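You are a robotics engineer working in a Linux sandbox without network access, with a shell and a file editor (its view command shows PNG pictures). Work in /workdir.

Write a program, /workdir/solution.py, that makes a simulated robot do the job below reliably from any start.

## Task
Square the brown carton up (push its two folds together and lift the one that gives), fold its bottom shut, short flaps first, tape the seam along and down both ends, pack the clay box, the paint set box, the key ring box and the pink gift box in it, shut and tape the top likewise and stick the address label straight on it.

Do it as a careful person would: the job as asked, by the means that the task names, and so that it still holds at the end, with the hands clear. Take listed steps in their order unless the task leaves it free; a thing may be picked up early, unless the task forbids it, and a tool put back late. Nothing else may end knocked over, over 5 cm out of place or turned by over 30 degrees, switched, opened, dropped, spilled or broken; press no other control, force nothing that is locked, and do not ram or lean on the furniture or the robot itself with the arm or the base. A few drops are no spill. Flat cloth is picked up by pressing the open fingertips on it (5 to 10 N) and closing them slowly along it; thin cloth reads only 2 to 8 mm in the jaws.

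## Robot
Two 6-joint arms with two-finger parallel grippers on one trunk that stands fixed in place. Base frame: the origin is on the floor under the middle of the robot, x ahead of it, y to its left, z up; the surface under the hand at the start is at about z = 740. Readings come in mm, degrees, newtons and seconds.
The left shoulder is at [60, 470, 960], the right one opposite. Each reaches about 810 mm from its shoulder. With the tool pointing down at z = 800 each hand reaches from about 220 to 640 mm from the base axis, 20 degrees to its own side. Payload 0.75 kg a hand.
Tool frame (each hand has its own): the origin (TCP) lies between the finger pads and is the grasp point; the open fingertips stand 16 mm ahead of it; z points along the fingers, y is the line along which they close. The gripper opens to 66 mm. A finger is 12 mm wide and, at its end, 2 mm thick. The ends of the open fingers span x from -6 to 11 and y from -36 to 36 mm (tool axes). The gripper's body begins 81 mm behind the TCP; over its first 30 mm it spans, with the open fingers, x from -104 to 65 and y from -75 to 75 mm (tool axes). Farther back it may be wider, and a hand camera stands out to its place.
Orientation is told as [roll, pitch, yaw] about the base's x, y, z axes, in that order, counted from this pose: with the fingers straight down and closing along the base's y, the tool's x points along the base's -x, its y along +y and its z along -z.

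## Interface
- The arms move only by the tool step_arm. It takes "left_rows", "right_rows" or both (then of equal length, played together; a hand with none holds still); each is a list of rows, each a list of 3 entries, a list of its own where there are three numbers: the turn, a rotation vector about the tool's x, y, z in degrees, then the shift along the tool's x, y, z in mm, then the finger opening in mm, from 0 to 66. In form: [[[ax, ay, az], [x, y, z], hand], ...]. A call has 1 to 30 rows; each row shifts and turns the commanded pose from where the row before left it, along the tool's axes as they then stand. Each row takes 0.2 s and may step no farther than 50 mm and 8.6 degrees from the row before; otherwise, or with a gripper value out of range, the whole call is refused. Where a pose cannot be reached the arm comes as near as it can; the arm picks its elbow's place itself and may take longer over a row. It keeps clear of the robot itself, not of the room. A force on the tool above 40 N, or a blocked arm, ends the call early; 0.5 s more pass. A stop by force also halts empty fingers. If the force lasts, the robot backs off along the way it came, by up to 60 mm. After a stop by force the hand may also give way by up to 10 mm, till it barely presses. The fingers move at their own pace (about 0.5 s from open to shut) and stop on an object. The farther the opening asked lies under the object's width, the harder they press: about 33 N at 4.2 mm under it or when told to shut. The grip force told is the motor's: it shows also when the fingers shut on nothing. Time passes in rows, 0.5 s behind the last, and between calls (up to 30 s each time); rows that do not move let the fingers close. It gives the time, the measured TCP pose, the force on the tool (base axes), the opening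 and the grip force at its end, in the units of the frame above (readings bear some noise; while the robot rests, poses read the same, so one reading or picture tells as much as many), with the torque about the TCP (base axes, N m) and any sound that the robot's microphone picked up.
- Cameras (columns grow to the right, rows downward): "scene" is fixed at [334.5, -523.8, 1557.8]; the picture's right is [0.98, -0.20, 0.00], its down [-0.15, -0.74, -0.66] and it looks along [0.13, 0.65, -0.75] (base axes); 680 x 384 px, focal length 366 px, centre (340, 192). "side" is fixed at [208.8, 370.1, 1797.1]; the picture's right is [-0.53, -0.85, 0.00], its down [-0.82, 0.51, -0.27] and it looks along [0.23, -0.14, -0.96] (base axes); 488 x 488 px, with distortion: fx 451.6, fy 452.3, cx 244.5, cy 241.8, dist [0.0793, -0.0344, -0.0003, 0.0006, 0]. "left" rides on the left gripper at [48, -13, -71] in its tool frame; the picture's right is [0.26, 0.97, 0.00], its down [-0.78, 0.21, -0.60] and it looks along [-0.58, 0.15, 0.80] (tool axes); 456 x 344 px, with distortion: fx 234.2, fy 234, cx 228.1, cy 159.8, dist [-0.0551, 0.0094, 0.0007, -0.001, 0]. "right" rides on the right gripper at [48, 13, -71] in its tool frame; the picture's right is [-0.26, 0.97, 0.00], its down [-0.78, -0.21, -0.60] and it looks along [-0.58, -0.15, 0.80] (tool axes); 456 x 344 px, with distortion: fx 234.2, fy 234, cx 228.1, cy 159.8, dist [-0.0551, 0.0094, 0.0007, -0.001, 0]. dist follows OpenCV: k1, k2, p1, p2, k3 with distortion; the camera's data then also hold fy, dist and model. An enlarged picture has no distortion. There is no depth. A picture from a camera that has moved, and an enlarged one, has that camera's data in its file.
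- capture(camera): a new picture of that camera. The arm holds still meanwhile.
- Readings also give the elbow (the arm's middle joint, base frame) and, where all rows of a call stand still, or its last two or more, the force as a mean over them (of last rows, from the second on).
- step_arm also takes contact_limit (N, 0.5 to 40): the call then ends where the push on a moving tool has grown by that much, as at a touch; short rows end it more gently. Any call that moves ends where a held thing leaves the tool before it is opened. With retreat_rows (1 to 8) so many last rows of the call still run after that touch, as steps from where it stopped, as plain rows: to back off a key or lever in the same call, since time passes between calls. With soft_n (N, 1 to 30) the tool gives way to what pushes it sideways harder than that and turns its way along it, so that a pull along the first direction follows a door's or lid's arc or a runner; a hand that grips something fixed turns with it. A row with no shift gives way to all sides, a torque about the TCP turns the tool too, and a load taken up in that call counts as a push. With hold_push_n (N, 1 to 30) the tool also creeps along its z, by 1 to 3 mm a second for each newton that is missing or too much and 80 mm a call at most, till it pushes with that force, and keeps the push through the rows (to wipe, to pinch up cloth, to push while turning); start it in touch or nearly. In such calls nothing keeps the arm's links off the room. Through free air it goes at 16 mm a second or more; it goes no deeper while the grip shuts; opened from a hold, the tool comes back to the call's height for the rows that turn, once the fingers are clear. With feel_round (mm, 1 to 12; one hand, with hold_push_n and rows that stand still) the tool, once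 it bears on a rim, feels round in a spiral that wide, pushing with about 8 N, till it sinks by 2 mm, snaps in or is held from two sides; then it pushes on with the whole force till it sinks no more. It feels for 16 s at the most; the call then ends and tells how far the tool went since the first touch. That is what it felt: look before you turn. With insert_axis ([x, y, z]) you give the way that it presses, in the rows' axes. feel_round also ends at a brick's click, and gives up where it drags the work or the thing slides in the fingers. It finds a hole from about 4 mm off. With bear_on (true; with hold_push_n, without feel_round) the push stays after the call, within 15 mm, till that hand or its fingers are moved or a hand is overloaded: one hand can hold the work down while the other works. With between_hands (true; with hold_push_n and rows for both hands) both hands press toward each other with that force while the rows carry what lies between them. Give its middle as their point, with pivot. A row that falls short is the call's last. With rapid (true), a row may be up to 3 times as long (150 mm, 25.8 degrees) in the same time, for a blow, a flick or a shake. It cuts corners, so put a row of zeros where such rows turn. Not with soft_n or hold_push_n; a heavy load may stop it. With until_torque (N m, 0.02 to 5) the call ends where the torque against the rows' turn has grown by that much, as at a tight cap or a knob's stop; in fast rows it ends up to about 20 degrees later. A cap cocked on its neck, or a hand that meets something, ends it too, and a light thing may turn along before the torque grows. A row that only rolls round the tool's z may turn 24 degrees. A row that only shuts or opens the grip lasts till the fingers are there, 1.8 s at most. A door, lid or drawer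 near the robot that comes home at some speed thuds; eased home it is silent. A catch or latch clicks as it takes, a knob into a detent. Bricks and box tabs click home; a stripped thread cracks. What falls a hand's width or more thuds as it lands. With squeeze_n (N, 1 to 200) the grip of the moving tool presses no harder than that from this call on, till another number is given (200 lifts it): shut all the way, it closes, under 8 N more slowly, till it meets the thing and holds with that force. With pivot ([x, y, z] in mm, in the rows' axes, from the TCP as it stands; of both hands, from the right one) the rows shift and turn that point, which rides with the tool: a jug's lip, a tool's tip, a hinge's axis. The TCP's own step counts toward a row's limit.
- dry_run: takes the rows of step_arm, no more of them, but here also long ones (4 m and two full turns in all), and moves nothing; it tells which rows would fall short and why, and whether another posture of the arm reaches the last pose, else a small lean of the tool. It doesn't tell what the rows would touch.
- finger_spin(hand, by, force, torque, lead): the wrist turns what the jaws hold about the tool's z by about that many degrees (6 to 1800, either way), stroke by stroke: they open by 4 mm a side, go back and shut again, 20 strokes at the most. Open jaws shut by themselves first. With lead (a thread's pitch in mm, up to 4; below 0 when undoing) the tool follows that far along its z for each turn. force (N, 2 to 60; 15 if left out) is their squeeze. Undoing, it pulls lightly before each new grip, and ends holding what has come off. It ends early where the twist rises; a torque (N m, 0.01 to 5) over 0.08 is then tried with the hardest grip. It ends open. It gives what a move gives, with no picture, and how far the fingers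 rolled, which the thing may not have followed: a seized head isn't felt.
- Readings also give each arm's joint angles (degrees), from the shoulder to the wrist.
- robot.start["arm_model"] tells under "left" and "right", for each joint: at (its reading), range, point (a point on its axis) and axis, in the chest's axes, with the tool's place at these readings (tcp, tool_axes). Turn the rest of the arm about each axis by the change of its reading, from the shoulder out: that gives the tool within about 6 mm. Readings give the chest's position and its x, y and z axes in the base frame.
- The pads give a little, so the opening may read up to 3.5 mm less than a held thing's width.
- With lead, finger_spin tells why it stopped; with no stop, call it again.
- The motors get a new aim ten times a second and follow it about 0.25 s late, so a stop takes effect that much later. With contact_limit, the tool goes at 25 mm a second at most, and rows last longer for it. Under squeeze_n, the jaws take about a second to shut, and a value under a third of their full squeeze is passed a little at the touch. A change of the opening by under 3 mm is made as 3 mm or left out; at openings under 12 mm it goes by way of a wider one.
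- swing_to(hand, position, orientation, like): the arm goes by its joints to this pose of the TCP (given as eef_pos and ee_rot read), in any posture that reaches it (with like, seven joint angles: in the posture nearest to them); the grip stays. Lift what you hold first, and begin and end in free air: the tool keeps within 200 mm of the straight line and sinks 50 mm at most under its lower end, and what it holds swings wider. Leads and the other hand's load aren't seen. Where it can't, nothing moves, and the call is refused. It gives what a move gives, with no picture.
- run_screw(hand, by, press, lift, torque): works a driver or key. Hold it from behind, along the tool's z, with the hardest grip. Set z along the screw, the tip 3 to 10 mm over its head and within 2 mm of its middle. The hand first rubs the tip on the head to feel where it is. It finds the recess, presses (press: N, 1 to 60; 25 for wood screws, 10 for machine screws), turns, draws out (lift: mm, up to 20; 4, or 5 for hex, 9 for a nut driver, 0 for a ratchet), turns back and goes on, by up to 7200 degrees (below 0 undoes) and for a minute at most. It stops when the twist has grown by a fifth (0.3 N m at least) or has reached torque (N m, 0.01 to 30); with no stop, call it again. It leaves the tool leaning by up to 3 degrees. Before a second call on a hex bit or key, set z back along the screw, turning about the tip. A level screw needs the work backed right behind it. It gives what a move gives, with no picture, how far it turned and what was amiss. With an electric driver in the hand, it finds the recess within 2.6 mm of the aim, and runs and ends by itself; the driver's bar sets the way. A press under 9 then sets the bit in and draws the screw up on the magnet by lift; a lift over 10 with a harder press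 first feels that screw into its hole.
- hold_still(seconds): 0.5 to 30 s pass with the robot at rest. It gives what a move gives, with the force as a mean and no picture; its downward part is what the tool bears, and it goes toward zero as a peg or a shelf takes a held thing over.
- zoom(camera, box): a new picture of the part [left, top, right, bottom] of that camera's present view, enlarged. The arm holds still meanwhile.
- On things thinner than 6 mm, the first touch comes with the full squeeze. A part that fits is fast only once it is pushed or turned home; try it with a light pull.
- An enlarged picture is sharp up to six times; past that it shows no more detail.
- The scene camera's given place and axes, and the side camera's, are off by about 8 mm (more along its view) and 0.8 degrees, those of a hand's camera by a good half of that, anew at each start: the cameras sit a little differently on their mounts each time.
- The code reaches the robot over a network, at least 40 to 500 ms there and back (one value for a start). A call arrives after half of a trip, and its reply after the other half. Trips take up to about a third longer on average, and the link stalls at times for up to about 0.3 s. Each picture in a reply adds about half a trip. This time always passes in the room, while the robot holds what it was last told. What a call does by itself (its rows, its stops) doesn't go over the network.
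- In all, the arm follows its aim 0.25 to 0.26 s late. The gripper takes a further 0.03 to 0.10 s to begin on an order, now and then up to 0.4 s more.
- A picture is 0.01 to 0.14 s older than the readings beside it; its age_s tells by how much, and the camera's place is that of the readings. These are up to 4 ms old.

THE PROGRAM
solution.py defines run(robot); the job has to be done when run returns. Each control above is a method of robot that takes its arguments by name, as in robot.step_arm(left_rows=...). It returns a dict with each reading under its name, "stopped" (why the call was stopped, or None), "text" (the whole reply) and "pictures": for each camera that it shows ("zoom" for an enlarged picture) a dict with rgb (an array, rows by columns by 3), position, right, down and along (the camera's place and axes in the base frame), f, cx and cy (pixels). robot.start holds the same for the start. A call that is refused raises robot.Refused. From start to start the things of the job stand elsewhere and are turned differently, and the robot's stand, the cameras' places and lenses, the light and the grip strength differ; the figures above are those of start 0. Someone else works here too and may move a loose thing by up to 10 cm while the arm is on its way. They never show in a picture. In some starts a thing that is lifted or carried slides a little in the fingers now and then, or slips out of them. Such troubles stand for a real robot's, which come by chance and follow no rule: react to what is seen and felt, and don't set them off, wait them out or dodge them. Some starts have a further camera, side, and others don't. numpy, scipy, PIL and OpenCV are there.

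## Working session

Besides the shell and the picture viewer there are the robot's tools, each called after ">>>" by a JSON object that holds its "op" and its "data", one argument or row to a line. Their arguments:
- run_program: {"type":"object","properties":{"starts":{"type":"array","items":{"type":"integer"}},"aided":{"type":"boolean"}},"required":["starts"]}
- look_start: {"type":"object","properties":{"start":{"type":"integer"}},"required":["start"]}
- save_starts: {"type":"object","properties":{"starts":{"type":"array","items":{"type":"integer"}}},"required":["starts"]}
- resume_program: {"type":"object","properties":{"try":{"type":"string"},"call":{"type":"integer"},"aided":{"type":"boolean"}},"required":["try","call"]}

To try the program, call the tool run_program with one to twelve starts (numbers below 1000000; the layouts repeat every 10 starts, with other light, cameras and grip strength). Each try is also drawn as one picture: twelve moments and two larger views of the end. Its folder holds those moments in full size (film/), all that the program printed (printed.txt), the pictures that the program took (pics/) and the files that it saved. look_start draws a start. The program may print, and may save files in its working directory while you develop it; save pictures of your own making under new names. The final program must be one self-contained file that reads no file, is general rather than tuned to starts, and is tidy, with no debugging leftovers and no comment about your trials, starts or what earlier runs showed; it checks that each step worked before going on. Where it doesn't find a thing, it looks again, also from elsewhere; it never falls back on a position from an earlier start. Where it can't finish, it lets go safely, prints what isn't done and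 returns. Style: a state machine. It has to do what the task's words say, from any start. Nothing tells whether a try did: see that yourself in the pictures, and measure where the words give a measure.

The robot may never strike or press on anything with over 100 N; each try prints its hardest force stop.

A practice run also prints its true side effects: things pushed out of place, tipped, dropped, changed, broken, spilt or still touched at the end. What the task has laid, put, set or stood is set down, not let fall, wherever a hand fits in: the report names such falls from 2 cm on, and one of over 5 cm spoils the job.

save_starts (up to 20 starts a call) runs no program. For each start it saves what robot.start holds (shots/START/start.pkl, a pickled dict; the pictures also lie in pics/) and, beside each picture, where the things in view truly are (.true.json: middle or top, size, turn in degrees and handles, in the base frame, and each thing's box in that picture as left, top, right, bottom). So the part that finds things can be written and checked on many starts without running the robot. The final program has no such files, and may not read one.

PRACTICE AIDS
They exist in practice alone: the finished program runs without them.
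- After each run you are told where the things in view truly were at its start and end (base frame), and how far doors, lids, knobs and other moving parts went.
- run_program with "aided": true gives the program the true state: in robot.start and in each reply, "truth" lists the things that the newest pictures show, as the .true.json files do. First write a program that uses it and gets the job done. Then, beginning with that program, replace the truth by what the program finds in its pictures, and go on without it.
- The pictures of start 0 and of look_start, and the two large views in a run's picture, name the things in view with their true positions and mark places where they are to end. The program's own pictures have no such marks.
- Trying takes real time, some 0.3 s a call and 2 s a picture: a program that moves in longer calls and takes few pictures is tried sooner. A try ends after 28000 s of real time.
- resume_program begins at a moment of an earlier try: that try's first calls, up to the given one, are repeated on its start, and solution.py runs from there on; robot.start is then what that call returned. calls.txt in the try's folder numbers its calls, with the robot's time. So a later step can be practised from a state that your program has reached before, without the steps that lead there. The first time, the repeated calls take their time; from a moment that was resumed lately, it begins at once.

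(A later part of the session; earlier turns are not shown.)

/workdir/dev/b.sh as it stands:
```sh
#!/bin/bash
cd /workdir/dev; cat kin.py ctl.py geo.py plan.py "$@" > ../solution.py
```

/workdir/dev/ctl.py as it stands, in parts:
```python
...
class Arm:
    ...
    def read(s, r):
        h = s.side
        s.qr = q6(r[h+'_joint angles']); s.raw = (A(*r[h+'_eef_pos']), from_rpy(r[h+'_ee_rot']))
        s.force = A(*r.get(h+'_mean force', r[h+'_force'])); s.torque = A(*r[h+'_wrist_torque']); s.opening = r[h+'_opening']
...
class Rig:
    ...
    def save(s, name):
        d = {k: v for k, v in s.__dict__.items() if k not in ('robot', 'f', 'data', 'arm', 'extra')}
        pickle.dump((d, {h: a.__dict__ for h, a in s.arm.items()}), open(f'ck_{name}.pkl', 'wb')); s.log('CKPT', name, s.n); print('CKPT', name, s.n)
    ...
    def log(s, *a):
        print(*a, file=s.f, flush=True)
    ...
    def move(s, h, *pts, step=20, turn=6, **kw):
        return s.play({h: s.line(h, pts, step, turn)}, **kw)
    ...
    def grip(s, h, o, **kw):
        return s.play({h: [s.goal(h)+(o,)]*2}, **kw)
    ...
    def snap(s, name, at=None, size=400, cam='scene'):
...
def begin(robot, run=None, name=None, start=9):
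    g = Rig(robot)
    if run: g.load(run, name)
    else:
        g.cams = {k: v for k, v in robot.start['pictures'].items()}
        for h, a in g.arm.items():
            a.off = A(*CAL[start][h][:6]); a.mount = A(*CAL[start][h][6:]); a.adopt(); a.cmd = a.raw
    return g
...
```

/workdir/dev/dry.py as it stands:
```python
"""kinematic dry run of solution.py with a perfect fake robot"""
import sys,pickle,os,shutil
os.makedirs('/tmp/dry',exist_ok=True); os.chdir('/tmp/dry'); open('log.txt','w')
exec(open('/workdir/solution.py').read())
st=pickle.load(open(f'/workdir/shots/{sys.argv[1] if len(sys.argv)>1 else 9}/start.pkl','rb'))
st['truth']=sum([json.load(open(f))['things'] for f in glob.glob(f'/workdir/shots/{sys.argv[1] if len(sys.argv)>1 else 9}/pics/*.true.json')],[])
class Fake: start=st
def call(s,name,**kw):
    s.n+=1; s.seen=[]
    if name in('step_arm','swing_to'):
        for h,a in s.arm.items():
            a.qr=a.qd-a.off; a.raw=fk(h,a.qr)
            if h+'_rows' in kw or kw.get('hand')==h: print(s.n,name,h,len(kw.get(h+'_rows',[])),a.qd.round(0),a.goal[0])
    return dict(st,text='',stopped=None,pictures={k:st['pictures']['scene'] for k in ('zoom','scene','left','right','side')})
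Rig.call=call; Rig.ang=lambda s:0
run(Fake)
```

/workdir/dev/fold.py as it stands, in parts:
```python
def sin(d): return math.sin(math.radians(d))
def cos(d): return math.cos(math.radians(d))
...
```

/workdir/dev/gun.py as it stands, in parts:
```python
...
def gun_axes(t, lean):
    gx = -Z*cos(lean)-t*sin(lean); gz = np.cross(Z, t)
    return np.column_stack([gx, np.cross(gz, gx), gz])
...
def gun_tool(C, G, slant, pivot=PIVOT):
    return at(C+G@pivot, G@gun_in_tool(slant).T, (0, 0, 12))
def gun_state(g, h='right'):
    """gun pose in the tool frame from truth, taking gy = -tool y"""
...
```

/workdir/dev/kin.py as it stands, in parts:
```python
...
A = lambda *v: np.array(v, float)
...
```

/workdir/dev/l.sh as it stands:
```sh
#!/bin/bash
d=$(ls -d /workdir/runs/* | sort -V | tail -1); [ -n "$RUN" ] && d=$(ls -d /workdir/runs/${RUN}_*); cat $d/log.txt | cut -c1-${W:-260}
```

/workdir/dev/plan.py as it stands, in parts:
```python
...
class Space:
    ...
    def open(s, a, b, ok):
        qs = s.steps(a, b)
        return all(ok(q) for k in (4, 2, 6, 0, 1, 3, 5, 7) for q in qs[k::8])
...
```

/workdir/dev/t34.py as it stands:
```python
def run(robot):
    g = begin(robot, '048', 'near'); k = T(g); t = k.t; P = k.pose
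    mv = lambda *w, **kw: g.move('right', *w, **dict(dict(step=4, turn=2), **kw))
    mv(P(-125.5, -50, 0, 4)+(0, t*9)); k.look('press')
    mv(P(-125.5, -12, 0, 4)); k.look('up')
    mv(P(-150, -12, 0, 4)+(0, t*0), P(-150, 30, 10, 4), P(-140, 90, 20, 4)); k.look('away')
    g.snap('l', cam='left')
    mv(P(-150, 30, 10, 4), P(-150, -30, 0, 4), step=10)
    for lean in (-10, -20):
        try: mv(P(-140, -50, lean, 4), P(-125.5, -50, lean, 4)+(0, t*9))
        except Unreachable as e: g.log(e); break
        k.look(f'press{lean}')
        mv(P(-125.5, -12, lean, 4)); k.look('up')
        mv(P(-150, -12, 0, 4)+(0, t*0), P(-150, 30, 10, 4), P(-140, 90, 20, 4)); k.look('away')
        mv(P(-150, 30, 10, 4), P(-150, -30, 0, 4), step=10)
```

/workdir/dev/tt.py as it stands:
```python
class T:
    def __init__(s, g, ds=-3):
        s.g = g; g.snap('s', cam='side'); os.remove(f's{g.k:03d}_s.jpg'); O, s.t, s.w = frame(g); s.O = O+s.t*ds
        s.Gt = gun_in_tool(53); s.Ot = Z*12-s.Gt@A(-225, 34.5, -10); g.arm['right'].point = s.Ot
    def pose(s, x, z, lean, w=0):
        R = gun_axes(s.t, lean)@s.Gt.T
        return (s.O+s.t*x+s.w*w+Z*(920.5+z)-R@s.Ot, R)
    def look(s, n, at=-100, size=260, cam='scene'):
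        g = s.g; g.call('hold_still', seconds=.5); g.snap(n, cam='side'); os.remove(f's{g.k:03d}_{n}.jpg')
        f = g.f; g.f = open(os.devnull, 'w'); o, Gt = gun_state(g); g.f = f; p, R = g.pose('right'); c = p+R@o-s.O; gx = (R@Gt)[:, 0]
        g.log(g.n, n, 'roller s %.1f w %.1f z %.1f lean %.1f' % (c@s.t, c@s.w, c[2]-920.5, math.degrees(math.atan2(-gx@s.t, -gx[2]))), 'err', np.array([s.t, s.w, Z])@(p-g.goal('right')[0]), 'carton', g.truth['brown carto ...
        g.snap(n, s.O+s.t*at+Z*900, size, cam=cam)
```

View /workdir/start0/pics/000_scene.png

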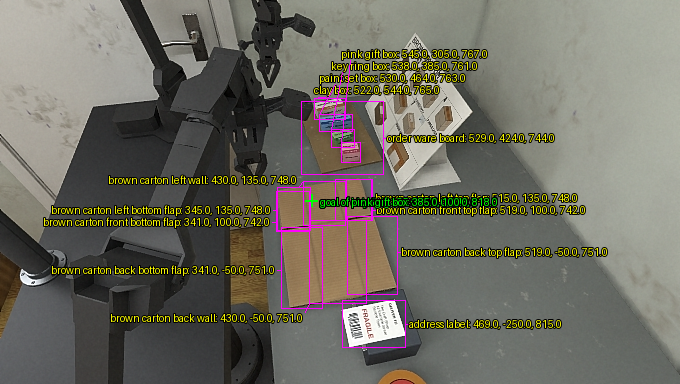

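```bash
cd /workdir; cat runs/048_start9/log.txt | cut -c1-220 | tail -50; cat runs/049_start9/log.txt | cut -c1-200; cat dev/mos.py; ls runs/048_start9
```

```text
26.2
    gun slant 34.6 inplane -0.9 pivot in gun [-223.8   33.1  -10.5] open 21.9 roller [ 522.7 -153.1  911.5] gz [-0.41, -0.85, -0.34] seen
13.3
    gun slant 45.4 inplane -0.5 pivot in gun [-223.6   32.7   -9.7] open 21.9 roller [ 507.5 -190.7  902.4] gz [-0.43, -0.89, -0.16] seen
7.9
    gun slant 53.0 inplane -0.6 pivot in gun [-224.9   33.5   -9.7] open 22.0 roller [ 514.9 -178.2  902.8] gz [-0.42, -0.88, -0.22] seen
    gun slant 52.8 inplane -0.7 pivot in gun [-224.8   32.7   -9.7] open 21.7 roller [ 514.8 -175.9  904.3] gz [-0.42, -0.88, -0.23] seen
199 near r p [ 582.2  -94.4 1091.8] err [-0.7  0.5 -5.7] [-0.3  1.1  0.1] F [20.8 12.1  1.5] o 21.7
    T [386.0, -84.0, 866.0] yaw -26.0 tilt 90 Bbf=90 Bw=92 fbf=90 lbf=96 ltf=0 lw=87 rbf=97 rw=87
    gun slant 53.0 inplane -1.0 pivot in gun [-224.8   35.    -9.8] open 21.7 roller [545.2 -80.8 860.5] gz [-0.44, -0.9, 0.02] seen
    roller s -142.6 w -3.6 z -60.0
CKPT near 201
202 wall r p [ 560.2  -84.3 1091.9] err [-0.7 -0.2 -5.6] [-0.5 -0.1  0.8] F [18.9  7.8 -1.6] o 21.9
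    T [386.0, -84.0, 866.0] yaw -26.0 tilt 90 Bbf=90 Bw=92 fbf=90 lbf=96 ltf=0 lw=87 rbf=97 rw=87
    gun slant 53.2 inplane 1.1 pivot in gun [-224.9   35.4  -10.3] open 21.9 roller [534.3 -76.8 858.7] gz [-0.43, -0.9, 0.02] seen
    roller s -131.1 w -4.8 z -61.8
205 up r p [ 557.5  -83.1 1131.6] err [-3.4  1.  -0.9] [-0.7 -0.8  1.9] F [-13.7 -10.4 -11.5] o 21.9
    T [386.0, -84.0, 866.0] yaw -26.0 tilt 90 Bbf=90 Bw=92 fbf=90 lbf=96 ltf=0 lw=87 rbf=97 rw=87
    gun slant 53.3 inplane 1.0 pivot in gun [-224.8   34.6  -10.1] open 21.9 roller [534.2 -77.1 898.3] gz [-0.41, -0.91, 0.01] seen
    roller s -131.1 w -5.1 z -22.2
208 edge r p [ 550.   -85.  1155.7] err [ 12.  -12.   -8.8] [-1.7 -0.6 -0.2] F [22.8 10.4  4.6] o 21.9
    T [386.0, -84.0, 866.0] yaw -26.0 tilt 90 Bbf=90 Bw=92 fbf=90 lbf=96 ltf=0 lw=87 rbf=97 rw=87
    gun slant 52.7 inplane 0.5 pivot in gun [-224.8   35.1  -10.5] open 21.9 roller [524.9 -79.1 922.5] gz [-0.44, -0.9, 0.02] seen
    roller s -123.6 w -11.0 z 2.0
  NOTE 211 heard: rip
211 top r p [ 500.5  -61.3 1165.4] err [ 12.  -12.5   0.9] [-1.2 -1.9 -0.4] F [14.6  8.9  5.8] o 23.2
    T [386.0, -84.0, 866.0] yaw -26.0 tilt 90 Bbf=90 Bw=92 fbf=90 lbf=96 ltf=0 lw=87 rbf=97 rw=87
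    gun slant 55.0 inplane -3.1 pivot in gun [-227.9   55.2   -4.3] open 23.2 roller [448.7 -40.8 930.8] gz [-0.45, -0.89, 0.04] seen
    roller s -38.3 w -10.0 z 10.3
CKPT top 214
216 start l p [380.    3.8 933. ] err [ 0.  -1.6 -1.1] [ 0.1 -0.2 -0.2] F [-1.6  0.8 17.9] o 64.8
216 start r p [ 486.   -47.4 1164.4] err [-2.5  1.4 -0.1] [-0.1  0.6 -0.1] F [8.2 6.7 1.7] o 21.7
    T [386.0, -84.0, 866.0] yaw -26.0 tilt 90 Bbf=90 Bw=92 fbf=90 lbf=96 ltf=0 lw=87 rbf=97 rw=87
    gun slant 55.5 inplane -0.2 pivot in gun [-226.5   35.6  -10.3] open 21.7 roller [448.4 -43.7 930.6] gz [-0.44, -0.9, 0.05] seen
    roller s -35.5 w -13.2 z 10.1
  NOTE 219 heard: snap, rip
219 aside l p [424.1  33.4 928. ] err [-18.3 -14.2  -4.3] [ 0.6  1.  -2.2] F [-13.    4.7  12.9] o 0.0
219 aside r p [ 486.5  -47.5 1164. ] err [-2.   1.4 -0.5] [-0.1  0.5 -0.3] F [8.2 7.  1.6] o 21.7
    T [397.0, -85.0, 866.0] yaw -27.0 tilt 90 Bbf=90 Btf=2 Bw=92 fbf=89 lbf=96 lw=87 rbf=97 rw=87
    gun slant 54.3 inplane -0.4 pivot in gun [-227.6   35.4  -11. ] open 21.7 roller [450.9 -39.3 930.6] gz [-0.44, -0.9, 0.03] seen
    roller s -35.7 w -8.2 z 10.1
  NOTE 222 heard: rip, rip, rip, rip
222 mid l p [425.2  34.6 927.8] err [-17.2 -13.1  -4.5] [ 0.5  1.  -2.3] F [-6.1  1.8 13.7] o 0.0
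222 mid r p [ 276.7   54.7 1151. ] err [-13.6   6.1   0.7] [0.  0.4 1.8] F [ 0.  -4.5  1.2] o 21.7
    T [397.0, -85.0, 866.0] yaw -27.0 tilt 90 Bbf=90 Btf=2 Bw=92 fbf=89 lbf=96 lw=87 rbf=97 rw=87
    gun slant 53.9 inplane 0.9 pivot in gun [-226.3   36.8  -13.2] open 21.7 roller [352.9  12.  931.5] gz [-0.42, -0.91, 0.02] seen
    roller s 74.9 w -4.9 z 11.0
  NOTE 225 heard: rip
225 end l p [427.7  36.1 928.1] err [-14.7 -11.5  -4.3] [ 0.3  0.9 -2. ] F [-6.3  1.5 12.3] o 0.0
225 end r p [ 168.6  102.6 1102. ] err [-17.    2.9 -10.8] [1.2 3.5 0.1] F [  2.3 -12.2  -6.2] o 21.7
    T [400.0, -83.0, 866.0] yaw -27.0 tilt 90 Bbf=90 Btf=4 Bw=92 fbf=89 lbf=96 lw=87 rbf=97 rw=87
    gun slant 52.6 inplane -0.9 pivot in gun [-226.4   36.2  -15.2] open 21.7 roller [286.9  39.7 908.6] gz [-0.43, -0.9, 0.0] seen
    roller s 146.3 w -9.1 z -11.9
CKPT end 227
228 down l p [433.3  39.8 927.3] err [-9.1 -7.9 -5. ] [ 0.1  0.9 -1.5] F [-7.3  3.5 11.2] o 0.0
228 down r p [ 156.7  114.6 1002.4] err [12.7 -5.3 -8.2] [ 1.   1.8 -3.2] F [-0.4  1.2 -0.8] o 21.9
    T [402.0, -80.0, 866.0] yaw -27.0 tilt 90 Bbf=90 Btf=6 Bw=92 fbf=89 lbf=96 lw=87 rbf=97 rw=87
    gun slant 52.5 inplane -1.2 pivot in gun [-225.7   35.2  -14.8] open 21.9 roller [309.   25.9 845.4] gz [-0.48, -0.88, -0.01] seen
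    roller s 120.3 w -11.8 z -75.1
CKPT down 231
232 cut50 l p [433.3  39.8 927.3] err [-9.1 -7.9 -5. ] [ 0.1  0.9 -1.5] F [-7.6  3.7 12.3] o 0.0
232 cut50 r p [ 180.2  103.8 1029.7] err [ 11.   -3.8 -10.7] [ 0.1  1.3 -2.8] F [-1.8 14.7 -6. ] o 21.9
    T [402.0, -80.0, 866.0] yaw -27.0 tilt 90 Bbf=90 Btf=6 Bw=92 fbf=89 lbf=96 lw=87 rbf=97 rw=87
    gun slant 52.7 inplane -0.8 pivot in gun [-226.5   35.1  -14.6] open 21.9 roller [309.4  26.1 846.9] gz [-0.48, -0.88, 0.01] seen
    roller s 120.1 w -11.3 z -73.6
235 cut40 l p [433.3  39.8 927.3] err [-9.1 -7.9 -5. ] [ 0.1  0.9 -1.5] F [-7.2  2.1 11.7] o 0.0
235 cut40 r p [ 210.1   89.5 1052.4] err [ 11.5  -3.7 -12.5] [-0.6  1.1 -2.8] F [-1.1 14.2 -5.5] o 21.9
    T [402.0, -80.0, 866.0] yaw -27.0 tilt 90 Bbf=90 Btf=6 Bw=92 fbf=89 lbf=96 lw=87 rbf=97 rw=87
    gun slant 52.4 inplane -1.2 pivot in gun [-226.1   35.1  -14.3] open 21.9 roller [309.2  28.4 847.5] gz [-0.47, -0.88, 0.01] seen
    roller s 121.3 w -9.4 z -73.0
238 cut30 l p [433.6  39.6 927.8] err [-8.8 -8.1 -4.5] [ 0.   0.8 -1.5] F [-7.   2.7 11.6] o 0.0
238 cut30 r p [ 234.    75.6 1073.2] err [  2.6  -1.7 -10.2] [-0.2  1.5 -2. ] F [-1.9 13.3 -3.4] o 21.9
    T [402.0, -80.0, 866.0] yaw -27.0 tilt 90 Bbf=90 Btf=6 Bw=92 fbf=89 lbf=96 lw=87 rbf=97 rw=87
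    gun slant 52.9 inplane -0.6 pivot in gun [-226.9   36.2  -13.7] open 21.9 roller [300.6  31.4 849.4] gz [-0.47, -0.88, 0.02] seen
    roller s 130.4 w -10.5 z -71.1
CKPT cut 240
241 off l p [434.3  40.2 927.8] err [-8.1 -7.4 -4.5] [ 0.   0.8 -1.4] F [-5.7  1.8 11.5] o 0.0
241 off r p [ 208.7   86.9 1086.8] err [-0.8 -1.1 -1.6] [ 0.6  1.6 -1.3] F [  0.8 -12.4  -6.6] o 21.9
    T [402.0, -80.0, 866.0] yaw -27.0 tilt 90 Bbf=90 Btf=6 Bw=92 fbf=89 lbf=96 lw=87 rbf=97 rw=87
    gun slant 53.3 inplane -1.0 pivot in gun [-228.    36.1  -14.1] open 21.9 roller [273.4  46.9 862.1] gz [-0.46, -0.89, 0.01] seen
    roller s 161.6 w -8.4 z -58.4
import sys, cv2, numpy as np, glob, os
# usage: mos.py cols width file...   (files relative to the newest run unless they exist)
cols, w = int(sys.argv[1]), int(sys.argv[2])
run = os.environ.get('RUN')
run = glob.glob(f'/workdir/runs/{run}_*')[0] if run else sorted(glob.glob('/workdir/runs/*'), key=lambda p:int(os.path.basename(p).split('_')[0]))[-1]
fs = []
for a in sys.argv[3:]:
    g = sorted(glob.glob(a)) or sorted(glob.glob(f'{run}/{a}')) or sorted(glob.glob(f'{run}/{a}.png')) or sorted(glob.glob(f'{run}/{a}.jpg'))
    fs += g
ims = []
for f in fs:
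    im = cv2.imread(f)
    if im is None: continue
    im = cv2.resize(im, (w, int(im.shape[0]*w/im.shape[1])), interpolation=cv2.INTER_AREA if im.shape[1]>w else cv2.INTER_CUBIC)
    t = os.path.basename(f)[:-4]
    if len(set(os.path.dirname(x) for x in fs))>1: t = f.split('/runs/')[-1].split('/')[0]+' '+t
    cv2.putText(im, t, (4,14), 0, 0.45, (0,0,0), 3); cv2.putText(im, t, (4,14), 0, 0.45, (0,255,255), 1)
    ims.append(im)
rows = []
for i in range(0, len(ims), cols):
    r = ims[i:i+cols]; h = max(x.shape[0] for x in r)
    r = [np.pad(x, ((0,h-x.shape[0]),(0,0),(0,0))) for x in r] + [np.zeros((h,w,3),np.uint8)]*(cols-len(r))
    rows.append(np.hstack(r))
cv2.imwrite('/workdir/pics/m.png', np.vstack(rows)); print(run, len(ims), np.vstack(rows).shape)
calls.txt
ck_near.pkl
ck_top.pkl
film
film.png
log.txt
pics
printed.txt
s001_s.jpg
s002_loose.jpg
s003_loose.jpg
s004_more.jpg
s005_tight.jpg
s006_near.jpg
s008_wall.jpg
s010_up.jpg
s012_edge.jpg
s014_top.jpg
s016_l.jpg
solution.py
```

```bash
cd /workdir/dev; RUN=048 python3 mos.py 3 512 's008*' 's010*' 's012*' 's014*' 's016*'; python3 - <<'E'
import re
s=open('/workdir/dev/t34.py').read()
s=s[:s.index("    mv(P(-150, 30, 10, 4), P(-150, -30, 0, 4), step=10)\n    for")]
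open('/workdir/dev/t34.py','w').write(s)
E
./b.sh fold.py gun.py tt.py t34.py; python3 dry.py 9 | tail -3
```

```text
/workdir/runs/048_start9 5 (770, 1536, 3)
207 step_arm right 10 [ 29.  33.  42.  31.  62. -39.] [ 568.1  -82.5 1140.7]
211 step_arm right 30 [ 36.  29.  36.  17.  64. -36.] [ 536.6  -67.2 1205.6]
212 step_arm right 12 [ 41.  28.  31.   8.  66. -33.] [ 507.9  -53.1 1240.5]
```

View /workdir/pics/m.png

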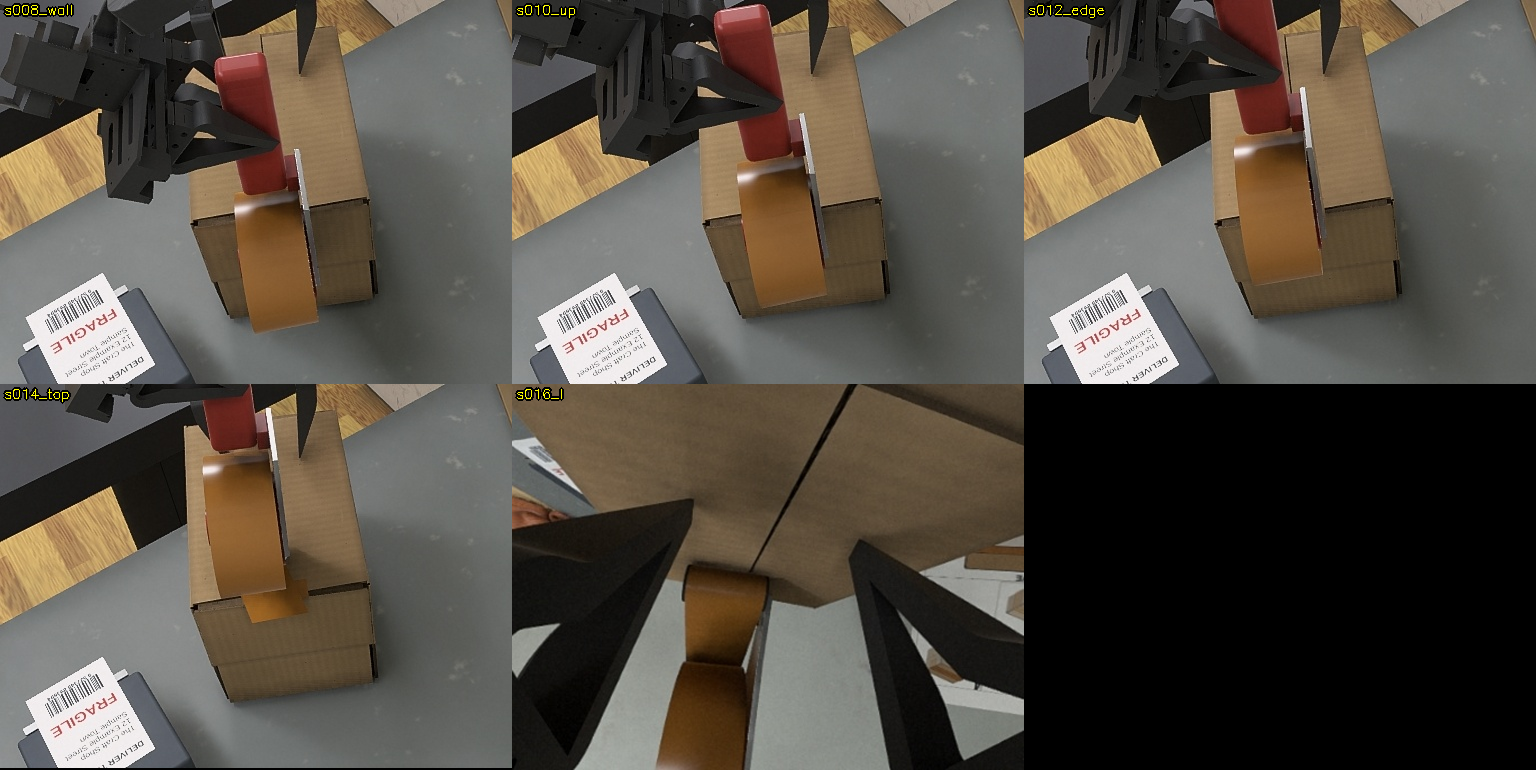

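>>> {"op": "resume_program", "data": {
  "try": "runs/048_start9",
  "call": 201,
  "aided": true
}}

```text
start 9: the program ran to its end; ended at 335 s after 15 calls; force stops 0; side effects: carton back bottom is still touched; carton front bottom is still touched; ca gun is still touched; picture: runs/050_start9/film.png
truly, at the start (base frame, mm): brown carton middle [430.0, 100.0, 742.0], turned -90.0 degrees; clay box middle [344.0, 476.0, 765.0], turned 67.0 degrees; brown carton inside top [385.0, 100.0, 818.0], turned -90.0 degrees; paint set box middle [415.0, 441.0, 763.0], turned 60.0 degrees; key ring box middle [487.0, 406.0, 761.0], turned 70.0 degrees; pink gift box middle [559.0, 371.0, 767.0], turned 57.0 degrees; address label middle [469.0, -250.0, 815.0], turned -90.0 degrees; brown carton back bottom flap middle [341.0, -50.0, 751.0], turned to 0.0 degrees (shut 90.0, open 0.0); brown carton back wall middle [430.0, -50.0, 751.0], turned to 178.0 degrees (shut 90.0, open 0.0); brown carton front bottom flap middle [341.0, 100.0, 742.0], turned to 0.0 degrees (shut 90.0, open 0.0); brown carton left bottom flap middle [345.0, 135.0, 748.0], turned to 0.0 degrees (shut 90.0, open 0.0); order ware board middle [449.0, 419.0, 744.0], turned 64.0 degrees; brown carton left wall middle [430.0, 135.0, 748.0], turned to 2.0 degrees (shut 90.0, open 0.0); door lever middle [89.0, 671.0, 1021.0], turned to -0.0 degrees (shut 0.0, open 40.0); brown carton back top flap middle [519.0, -50.0, 751.0], turned to 0.0 degrees (shut 90.0, open 0.0); brown carton front top flap middle [519.0, 100.0, 742.0], turned to 0.0 degrees (shut 90.0, open 0.0)
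truly, at the end (base frame, mm): brown carton middle [386.0, -84.0, 866.0], turned -26.0 degrees; clay box middle [344.0, 476.0, 765.0], turned 67.0 degrees; brown carton inside top [419.0, -15.0, 911.0], turned -26.0 degrees; paint set box middle [415.0, 441.0, 763.0], turned 60.0 degrees; key ring box middle [487.0, 406.0, 761.0], turned 70.0 degrees; pink gift box middle [559.0, 371.0, 767.0], turned 57.0 degrees; address label middle [469.0, -250.0, 815.0], turned -90.0 degrees; brown carton left bottom flap middle [355.0, 14.0, 909.0], turned to 96.8 degrees (shut 90.0, open 0.0); brown carton front bottom flap middle [402.0, -50.0, 917.0], turned to 90.5 degrees (shut 90.0, open 0.0); brown carton back bottom flap middle [442.0, 17.0, 917.0], turned to 90.5 degrees (shut 90.0, open 0.0); brown carton left wall middle [321.0, 32.0, 866.0], turned to 87.4 degrees (shut 90.0, open 0.0); brown carton back wall middle [458.0, 51.0, 866.0], turned to 92.6 degrees (shut 90.0, open 0.0); red tape gun middle [546.0, -73.0, 1158.0], turned -26.0 degrees; brown carton right bottom flap middle [489.0, -47.0, 908.0], turned to 97.4 degrees (shut 90.0, open 0.0); brown carton left top flap middle [321.0, 32.0, 781.0], turned to -0.0 degrees (shut 90.0, open 0.0); brown carton right wall middle [523.0, -65.0, 866.0], turned to 87.4 degrees (shut 90.0, open 0.0)
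truly, parts that move: brown carton back bottom flap turns from 90 (shut) to 0 (open) degrees: 0 at the start, 0 to 90.5 on the way, 90.5 at the end; brown carton back wall turns from 90 (shut) to 0 (open) degrees: 178 at the start, 92.6 to 178 on the way, 92.6 at the end; brown carton front bottom flap turns from 90 (shut) to 0 (open) degrees: 0 at the start, 0 to 90.5 on the way, 90.5 at the end; brown carton left bottom flap turns from 90 (shut) to 0 (open) degrees: 0 at the start, 0 to 96.8 on the way, 96.8 at the end; brown carton left wall turns from 90 (shut) to 0 (open) degrees: 2 at the start, 2 to 87.4 on the way, 87.4 at the end; door lever turns from 0 (shut) to 40 (open) degrees: -0 at the start, -0 to -0 on the way, -0 at the end; brown carton back top flap turns from 90 (shut) to 0 (open) degrees: 0 at the start, 0 to 0 on the way, 0 at the end; brown carton front top flap turns from 90 (shut) to 0 (open) degrees: 0 at the start, 0 to 0 on the way, 0 at the end
```

```bash
cd /workdir/dev; ./l.sh | cut -c1-200; python3 mos.py 2 640 's0*.jpg'
```

```text
205 press roller s -127.3 w 0.8 z -59.2 lean 2.8 err [ 9.2  1.6 -7.3] carton [386.0, -84.0, 866.0]
209 up roller s -128.5 w 2.6 z -15.1 lean 4.0 err [11.2  1.8 -0.8] carton [385.0, -84.0, 866.0]
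214 away roller s -135.0 w 2.6 z 87.3 lean 19.2 err [ 1.2  0.2 -1.2] carton [386.0, -84.0, 866.0]
/workdir/runs/050_start9 4 (962, 1280, 3)
```

View /workdir/pics/m.png

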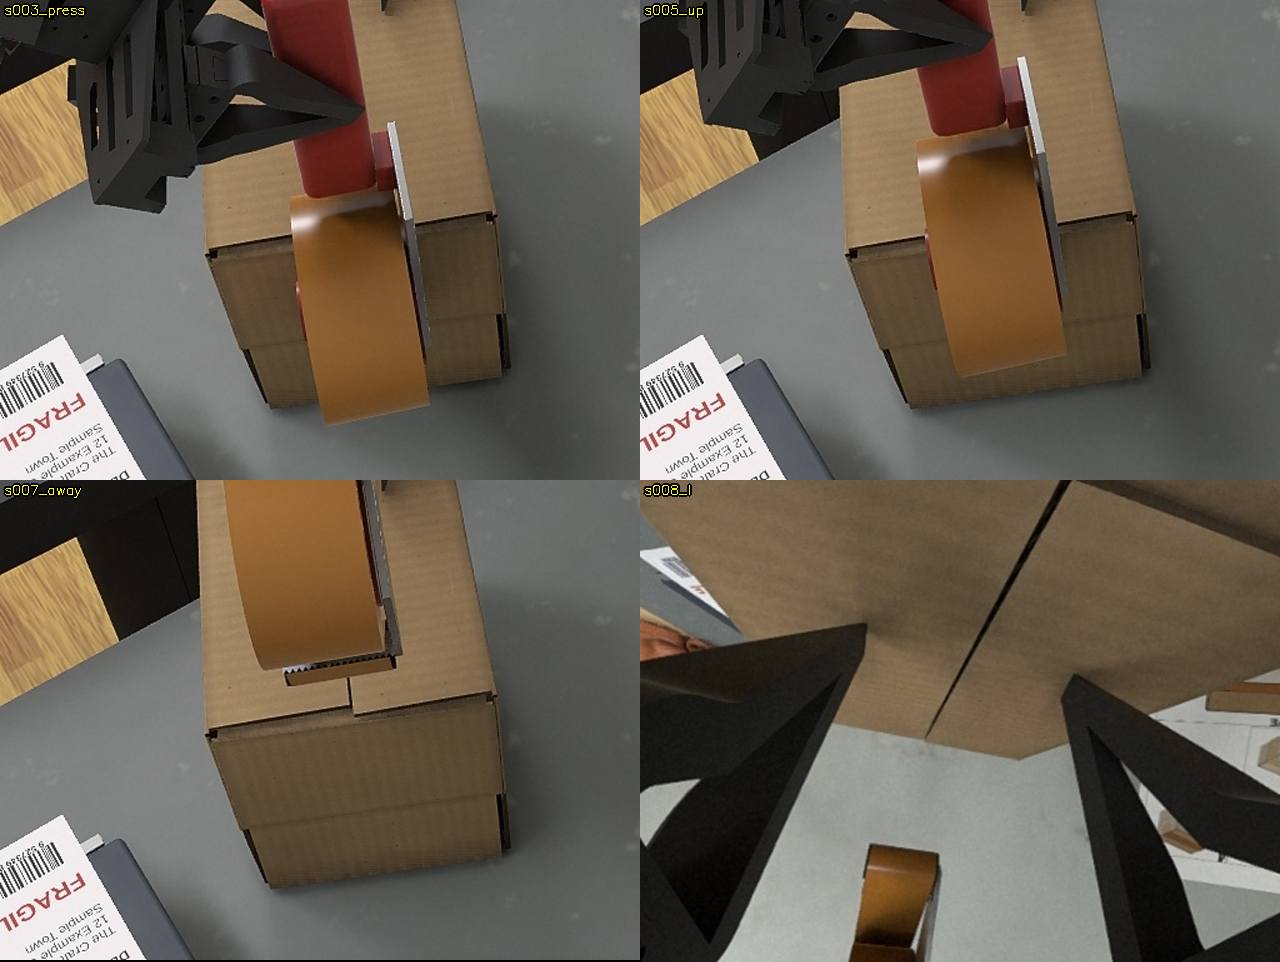

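```bash
cd /workdir; ls runs/00*/ | grep -i -E 'jpg|png|start' | head -80
```

```text
runs/002_start4/:
card.png
card1.png
card2.png
card3.png
carton.png
film.png
gun.png
side.png
runs/003_start8/:
a.png
b.png
c.png
d.png
e.png
f.png
film.png
runs/004_start1/:
film.png
runs/005_start1/:
a.png
az.png
c.png
cz.png
d.png
dz.png
e.png
ez.png
f.png
film.png
fz.png
runs/006_start1/:
film.png
s001_pre.jpg
s002_at.jpg
s003_at.jpg
s004_at.jpg
s005_grip.jpg
s006_lift.jpg
s007_lift.jpg
s008_lift.jpg
s009_lift.jpg
s010_lift.jpg
runs/007_start4/:
film.png
s001_0.jpg
s002_grip0.jpg
s003_lift.jpg
s004_lift.jpg
s005_lift.jpg
s006_end.jpg
s007_grip20.jpg
s008_lift.jpg
s009_lift.jpg
s010_lift.jpg
s011_end.jpg
s012_grip-20.jpg
s013_lift.jpg
s014_lift.jpg
s015_lift.jpg
s016_end.jpg
s017_grip45.jpg
s018_lift.jpg
s019_lift.jpg
s020_lift.jpg
s021_end.jpg
runs/008_start1/:
film.png
s001_grip.jpg
s002_arc.jpg
s003_up.jpg
s004_up.jpg
s005_t.jpg
s006_t.jpg
s007_t.jpg
s008_t.jpg
s009_t.jpg
s010_t.jpg
s011_t.jpg
s012_t.jpg
```

```bash
cd /workdir/dev; python3 mos.py 3 560 ../runs/002_start4/card1.png ../runs/002_start4/card2.png ../runs/002_start4/card3.png ../runs/005_start1/az.png ../runs/005_start1/cz.png ../runs/005_start1/dz.png
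```

```text
/workdir/runs/050_start9 6 (742, 1680, 3)
```

View /workdir/pics/m.png

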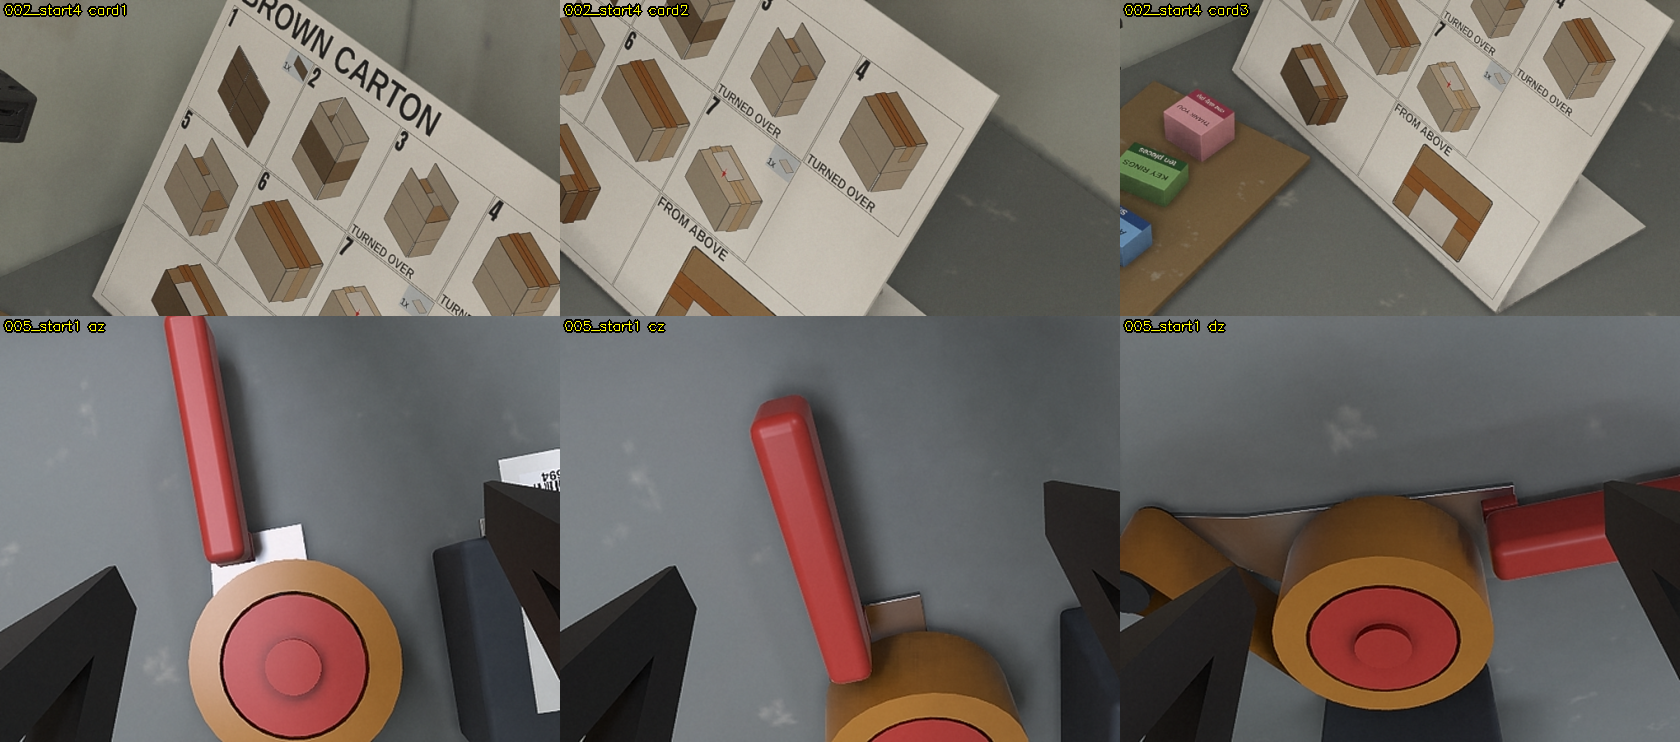

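```bash
cd /workdir/dev; cat > t35.py <<'E'
def run(robot):
    g = begin(robot, '048', 'near'); k = T(g); t = k.t; P = k.pose
    mv = lambda *w, **kw: g.move('right', *w, **dict(dict(step=5, turn=2), **kw))
    mv(P(-150, 30, 10, 4), P(-80, 30, 20, 4), step=12)
    mv(P(-80, 12, 20, 4)+(0, -Z*6)); k.look('press')
    mv(P(-80, 40, 20, 4)+(0, t*0)); g.snap('l', cam='left')
    mv(P(-50, 70, 35, 4)); k.look('lift'); g.snap('l', cam='left')
    mv(P(-80, 30, 10, 4), P(-80, 12, 0, 4)+(0, -Z*6), P(-113.5, 12, 0, 4))
    mv(*[P(-113.5-12*cos(a), 12*sin(a), 0, 4)+(0, 6*(t*cos(a)-Z*sin(a))) for a in (68, 45, 22, 0)], P(-125.5, -50, 0, 4)); k.look('down')
    mv(P(-150, -50, 0, 4)+(0, t*0)); k.look('off'); mv(P(-150, 30, 10, 4), P(-120, 90, 30, 4)); k.look('away'); g.snap('l', cam='left')
E
./b.sh fold.py gun.py tt.py t35.py; python3 dry.py 9 | tail -1
```

```text
226 step_arm right 13 [ 50.  16.  54.  -8.  52. -28.] [ 454.6  -27.2 1228.9]
```

>>> {"op": "resume_program", "data": {
  "try": "runs/048_start9",
  "call": 201,
  "aided": true
}}

```text
start 9: the program ran to its end; ended at 361 s after 29 calls; force stops 0; side effects: carton back bottom is still touched; carton front bottom is still touched; ca gun is still touched; picture: runs/051_start9/film.png
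truly, at the start (base frame, mm): brown carton middle [430.0, 100.0, 742.0], turned -90.0 degrees; clay box middle [344.0, 476.0, 765.0], turned 67.0 degrees; brown carton inside top [385.0, 100.0, 818.0], turned -90.0 degrees; paint set box middle [415.0, 441.0, 763.0], turned 60.0 degrees; key ring box middle [487.0, 406.0, 761.0], turned 70.0 degrees; pink gift box middle [559.0, 371.0, 767.0], turned 57.0 degrees; address label middle [469.0, -250.0, 815.0], turned -90.0 degrees; brown carton back bottom flap middle [341.0, -50.0, 751.0], turned to 0.0 degrees (shut 90.0, open 0.0); brown carton back wall middle [430.0, -50.0, 751.0], turned to 178.0 degrees (shut 90.0, open 0.0); brown carton front bottom flap middle [341.0, 100.0, 742.0], turned to 0.0 degrees (shut 90.0, open 0.0); brown carton left bottom flap middle [345.0, 135.0, 748.0], turned to 0.0 degrees (shut 90.0, open 0.0); order ware board middle [449.0, 419.0, 744.0], turned 64.0 degrees; brown carton left wall middle [430.0, 135.0, 748.0], turned to 2.0 degrees (shut 90.0, open 0.0); door lever middle [89.0, 671.0, 1021.0], turned to -0.0 degrees (shut 0.0, open 40.0); brown carton back top flap middle [519.0, -50.0, 751.0], turned to 0.0 degrees (shut 90.0, open 0.0); brown carton front top flap middle [519.0, 100.0, 742.0], turned to 0.0 degrees (shut 90.0, open 0.0)
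truly, at the end (base frame, mm): brown carton middle [386.0, -84.0, 866.0], turned -26.0 degrees; clay box middle [344.0, 476.0, 765.0], turned 67.0 degrees; brown carton inside top [419.0, -15.0, 911.0], turned -26.0 degrees; paint set box middle [415.0, 441.0, 763.0], turned 60.0 degrees; key ring box middle [487.0, 406.0, 761.0], turned 70.0 degrees; pink gift box middle [559.0, 371.0, 767.0], turned 57.0 degrees; address label middle [469.0, -250.0, 815.0], turned -90.0 degrees; brown carton left bottom flap middle [355.0, 14.0, 909.0], turned to 96.8 degrees (shut 90.0, open 0.0); brown carton front bottom flap middle [402.0, -50.0, 917.0], turned to 90.5 degrees (shut 90.0, open 0.0); brown carton back bottom flap middle [442.0, 17.0, 917.0], turned to 90.5 degrees (shut 90.0, open 0.0); brown carton left wall middle [321.0, 32.0, 866.0], turned to 87.4 degrees (shut 90.0, open 0.0); brown carton back wall middle [458.0, 51.0, 866.0], turned to 92.6 degrees (shut 90.0, open 0.0); red tape gun middle [505.0, -47.0, 1153.0], turned -19.0 degrees; brown carton right bottom flap middle [489.0, -47.0, 908.0], turned to 97.4 degrees (shut 90.0, open 0.0); brown carton left top flap middle [321.0, 32.0, 781.0], turned to -0.0 degrees (shut 90.0, open 0.0); brown carton right wall middle [523.0, -65.0, 866.0], turned to 87.4 degrees (shut 90.0, open 0.0)
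truly, parts that move: brown carton back bottom flap turns from 90 (shut) to 0 (open) degrees: 0 at the start, 0 to 90.5 on the way, 90.5 at the end; brown carton back wall turns from 90 (shut) to 0 (open) degrees: 178 at the start, 92.6 to 178 on the way, 92.6 at the end; brown carton front bottom flap turns from 90 (shut) to 0 (open) degrees: 0 at the start, 0 to 90.5 on the way, 90.5 at the end; brown carton left bottom flap turns from 90 (shut) to 0 (open) degrees: 0 at the start, 0 to 96.8 on the way, 96.8 at the end; brown carton left wall turns from 90 (shut) to 0 (open) degrees: 2 at the start, 2 to 87.4 on the way, 87.4 at the end; door lever turns from 0 (shut) to 40 (open) degrees: -0 at the start, -0 to -0 on the way, -0 at the end; brown carton back top flap turns from 90 (shut) to 0 (open) degrees: 0 at the start, 0 to 0 on the way, 0 at the end; brown carton front top flap turns from 90 (shut) to 0 (open) degrees: 0 at the start, 0 to 0 on the way, 0 at the end
```

```bash
cd /workdir/dev; ./l.sh | cut -c1-200; python3 mos.py 4 440 's0*.jpg'
```

```text
  NOTE 204 heard: rip
206 press roller s -69.9 w 1.3 z 9.3 lean 18.5 err [ 3.2  0.7 -1.6] carton [386.0, -84.0, 866.0]
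212 lift roller s -40.9 w -0.8 z 62.4 lean 33.2 err [ 0.6  0.6 -4.9] carton [386.0, -84.0, 866.0]
  NOTE 217 heard: rip, rip
219 down roller s -69.3 w 3.7 z 9.9 lean -10.0 err [17.1  0.2 47.5] carton [386.0, -84.0, 866.0]
  NOTE 221 heard: rip
223 off roller s -50.5 w -6.1 z 12.3 lean -22.5 err [13.9  4.8 27. ] carton [386.0, -84.0, 866.0]
  NOTE 225 heard: rip
228 away roller s -109.8 w 16.8 z 84.1 lean 28.1 err [ 1.5  1.2 -4.2] carton [386.0, -84.0, 866.0]
/workdir/runs/051_start9 8 (662, 1760, 3)
```

View /workdir/pics/m.png

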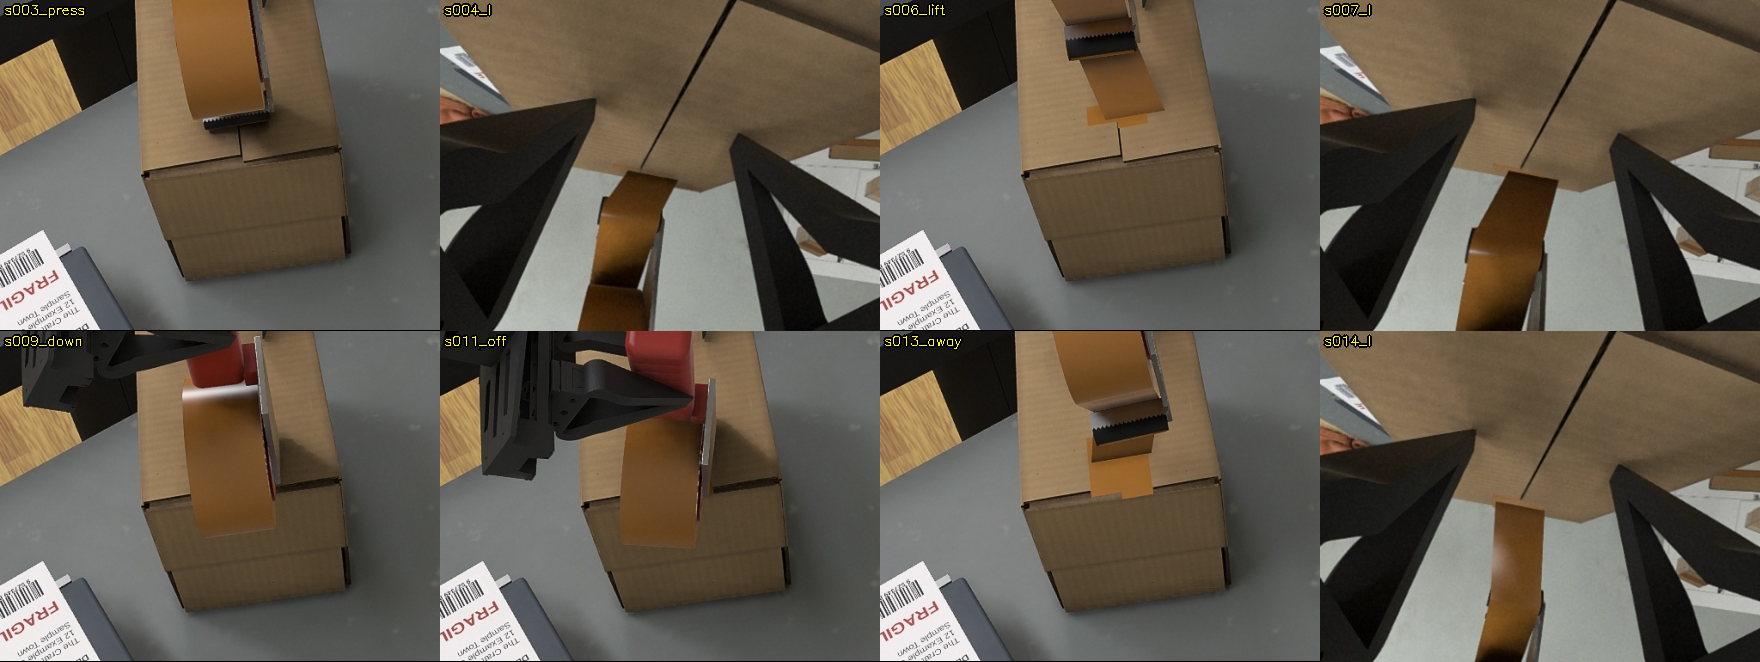

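```bash
cd /workdir/dev; cat > t36.py <<'E'
def run(robot):
    g = begin(robot, '048', 'near'); k = T(g); t = k.t; P = k.pose
    mv = lambda *w, **kw: g.move('right', *w, **dict(dict(step=5, turn=2), **kw))
    mv(P(-190, -40, 0, 4), step=12)
    g.grip('right', 0, squeeze_n=7); g.call('hold_still', seconds=1)
    g.move('right', gun_tool(k.O-t*190+Z*890, gun_axes(t, 0), 84), turn=3)
    g.grip('right', 0, squeeze_n=200); g.call('hold_still', seconds=1); g.snap('s', cam='side'); k.Ot, k.Gt = gun_state(g); g.arm['right'].point = k.Ot
    g.arm['right'].load = (.45, k.Ot+k.Gt@A(-120, 50, 0)); g.log(k.Ot, k.Gt.round(3).tolist())
    mv(P(-150, -45, 0, 4), step=10); g.save('s70')
    for lean in (-8, -16, -24, -32):
        try: mv(P(-140, -45, lean, 4), P(-125.5, -45, lean, 4)+(0, t*8))
        except Unreachable as e: g.log(e); break
        k.look(f'press{lean}')
        mv(P(-125.5, -20, lean, 4)); k.look('up')
        mv(P(-150, -20, lean, 4)+(0, t*0))
    mv(P(-150, 30, 10, 4), P(-140, 90, 20, 4)); k.look('away')
E
./b.sh fold.py gun.py tt.py t36.py; python3 dry.py 9 | tail -3
```

```text
Traceback (most recent call last):
  File "/workdir/dev/dry.py", line 16, in <module>
    run(Fake)
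    ~~~^^^^^^
  File "<string>", line 402, in run
  File "<string>", line 401, in <lambda>
  File "<string>", line 168, in move
  File "<string>", line 150, in play
  File "<string>", line 105, in row
  File "<string>", line 99, in solve
Unreachable: right [ 626.1 -110.8 1112.7] [ 0.4  0.7 -0.6]
```

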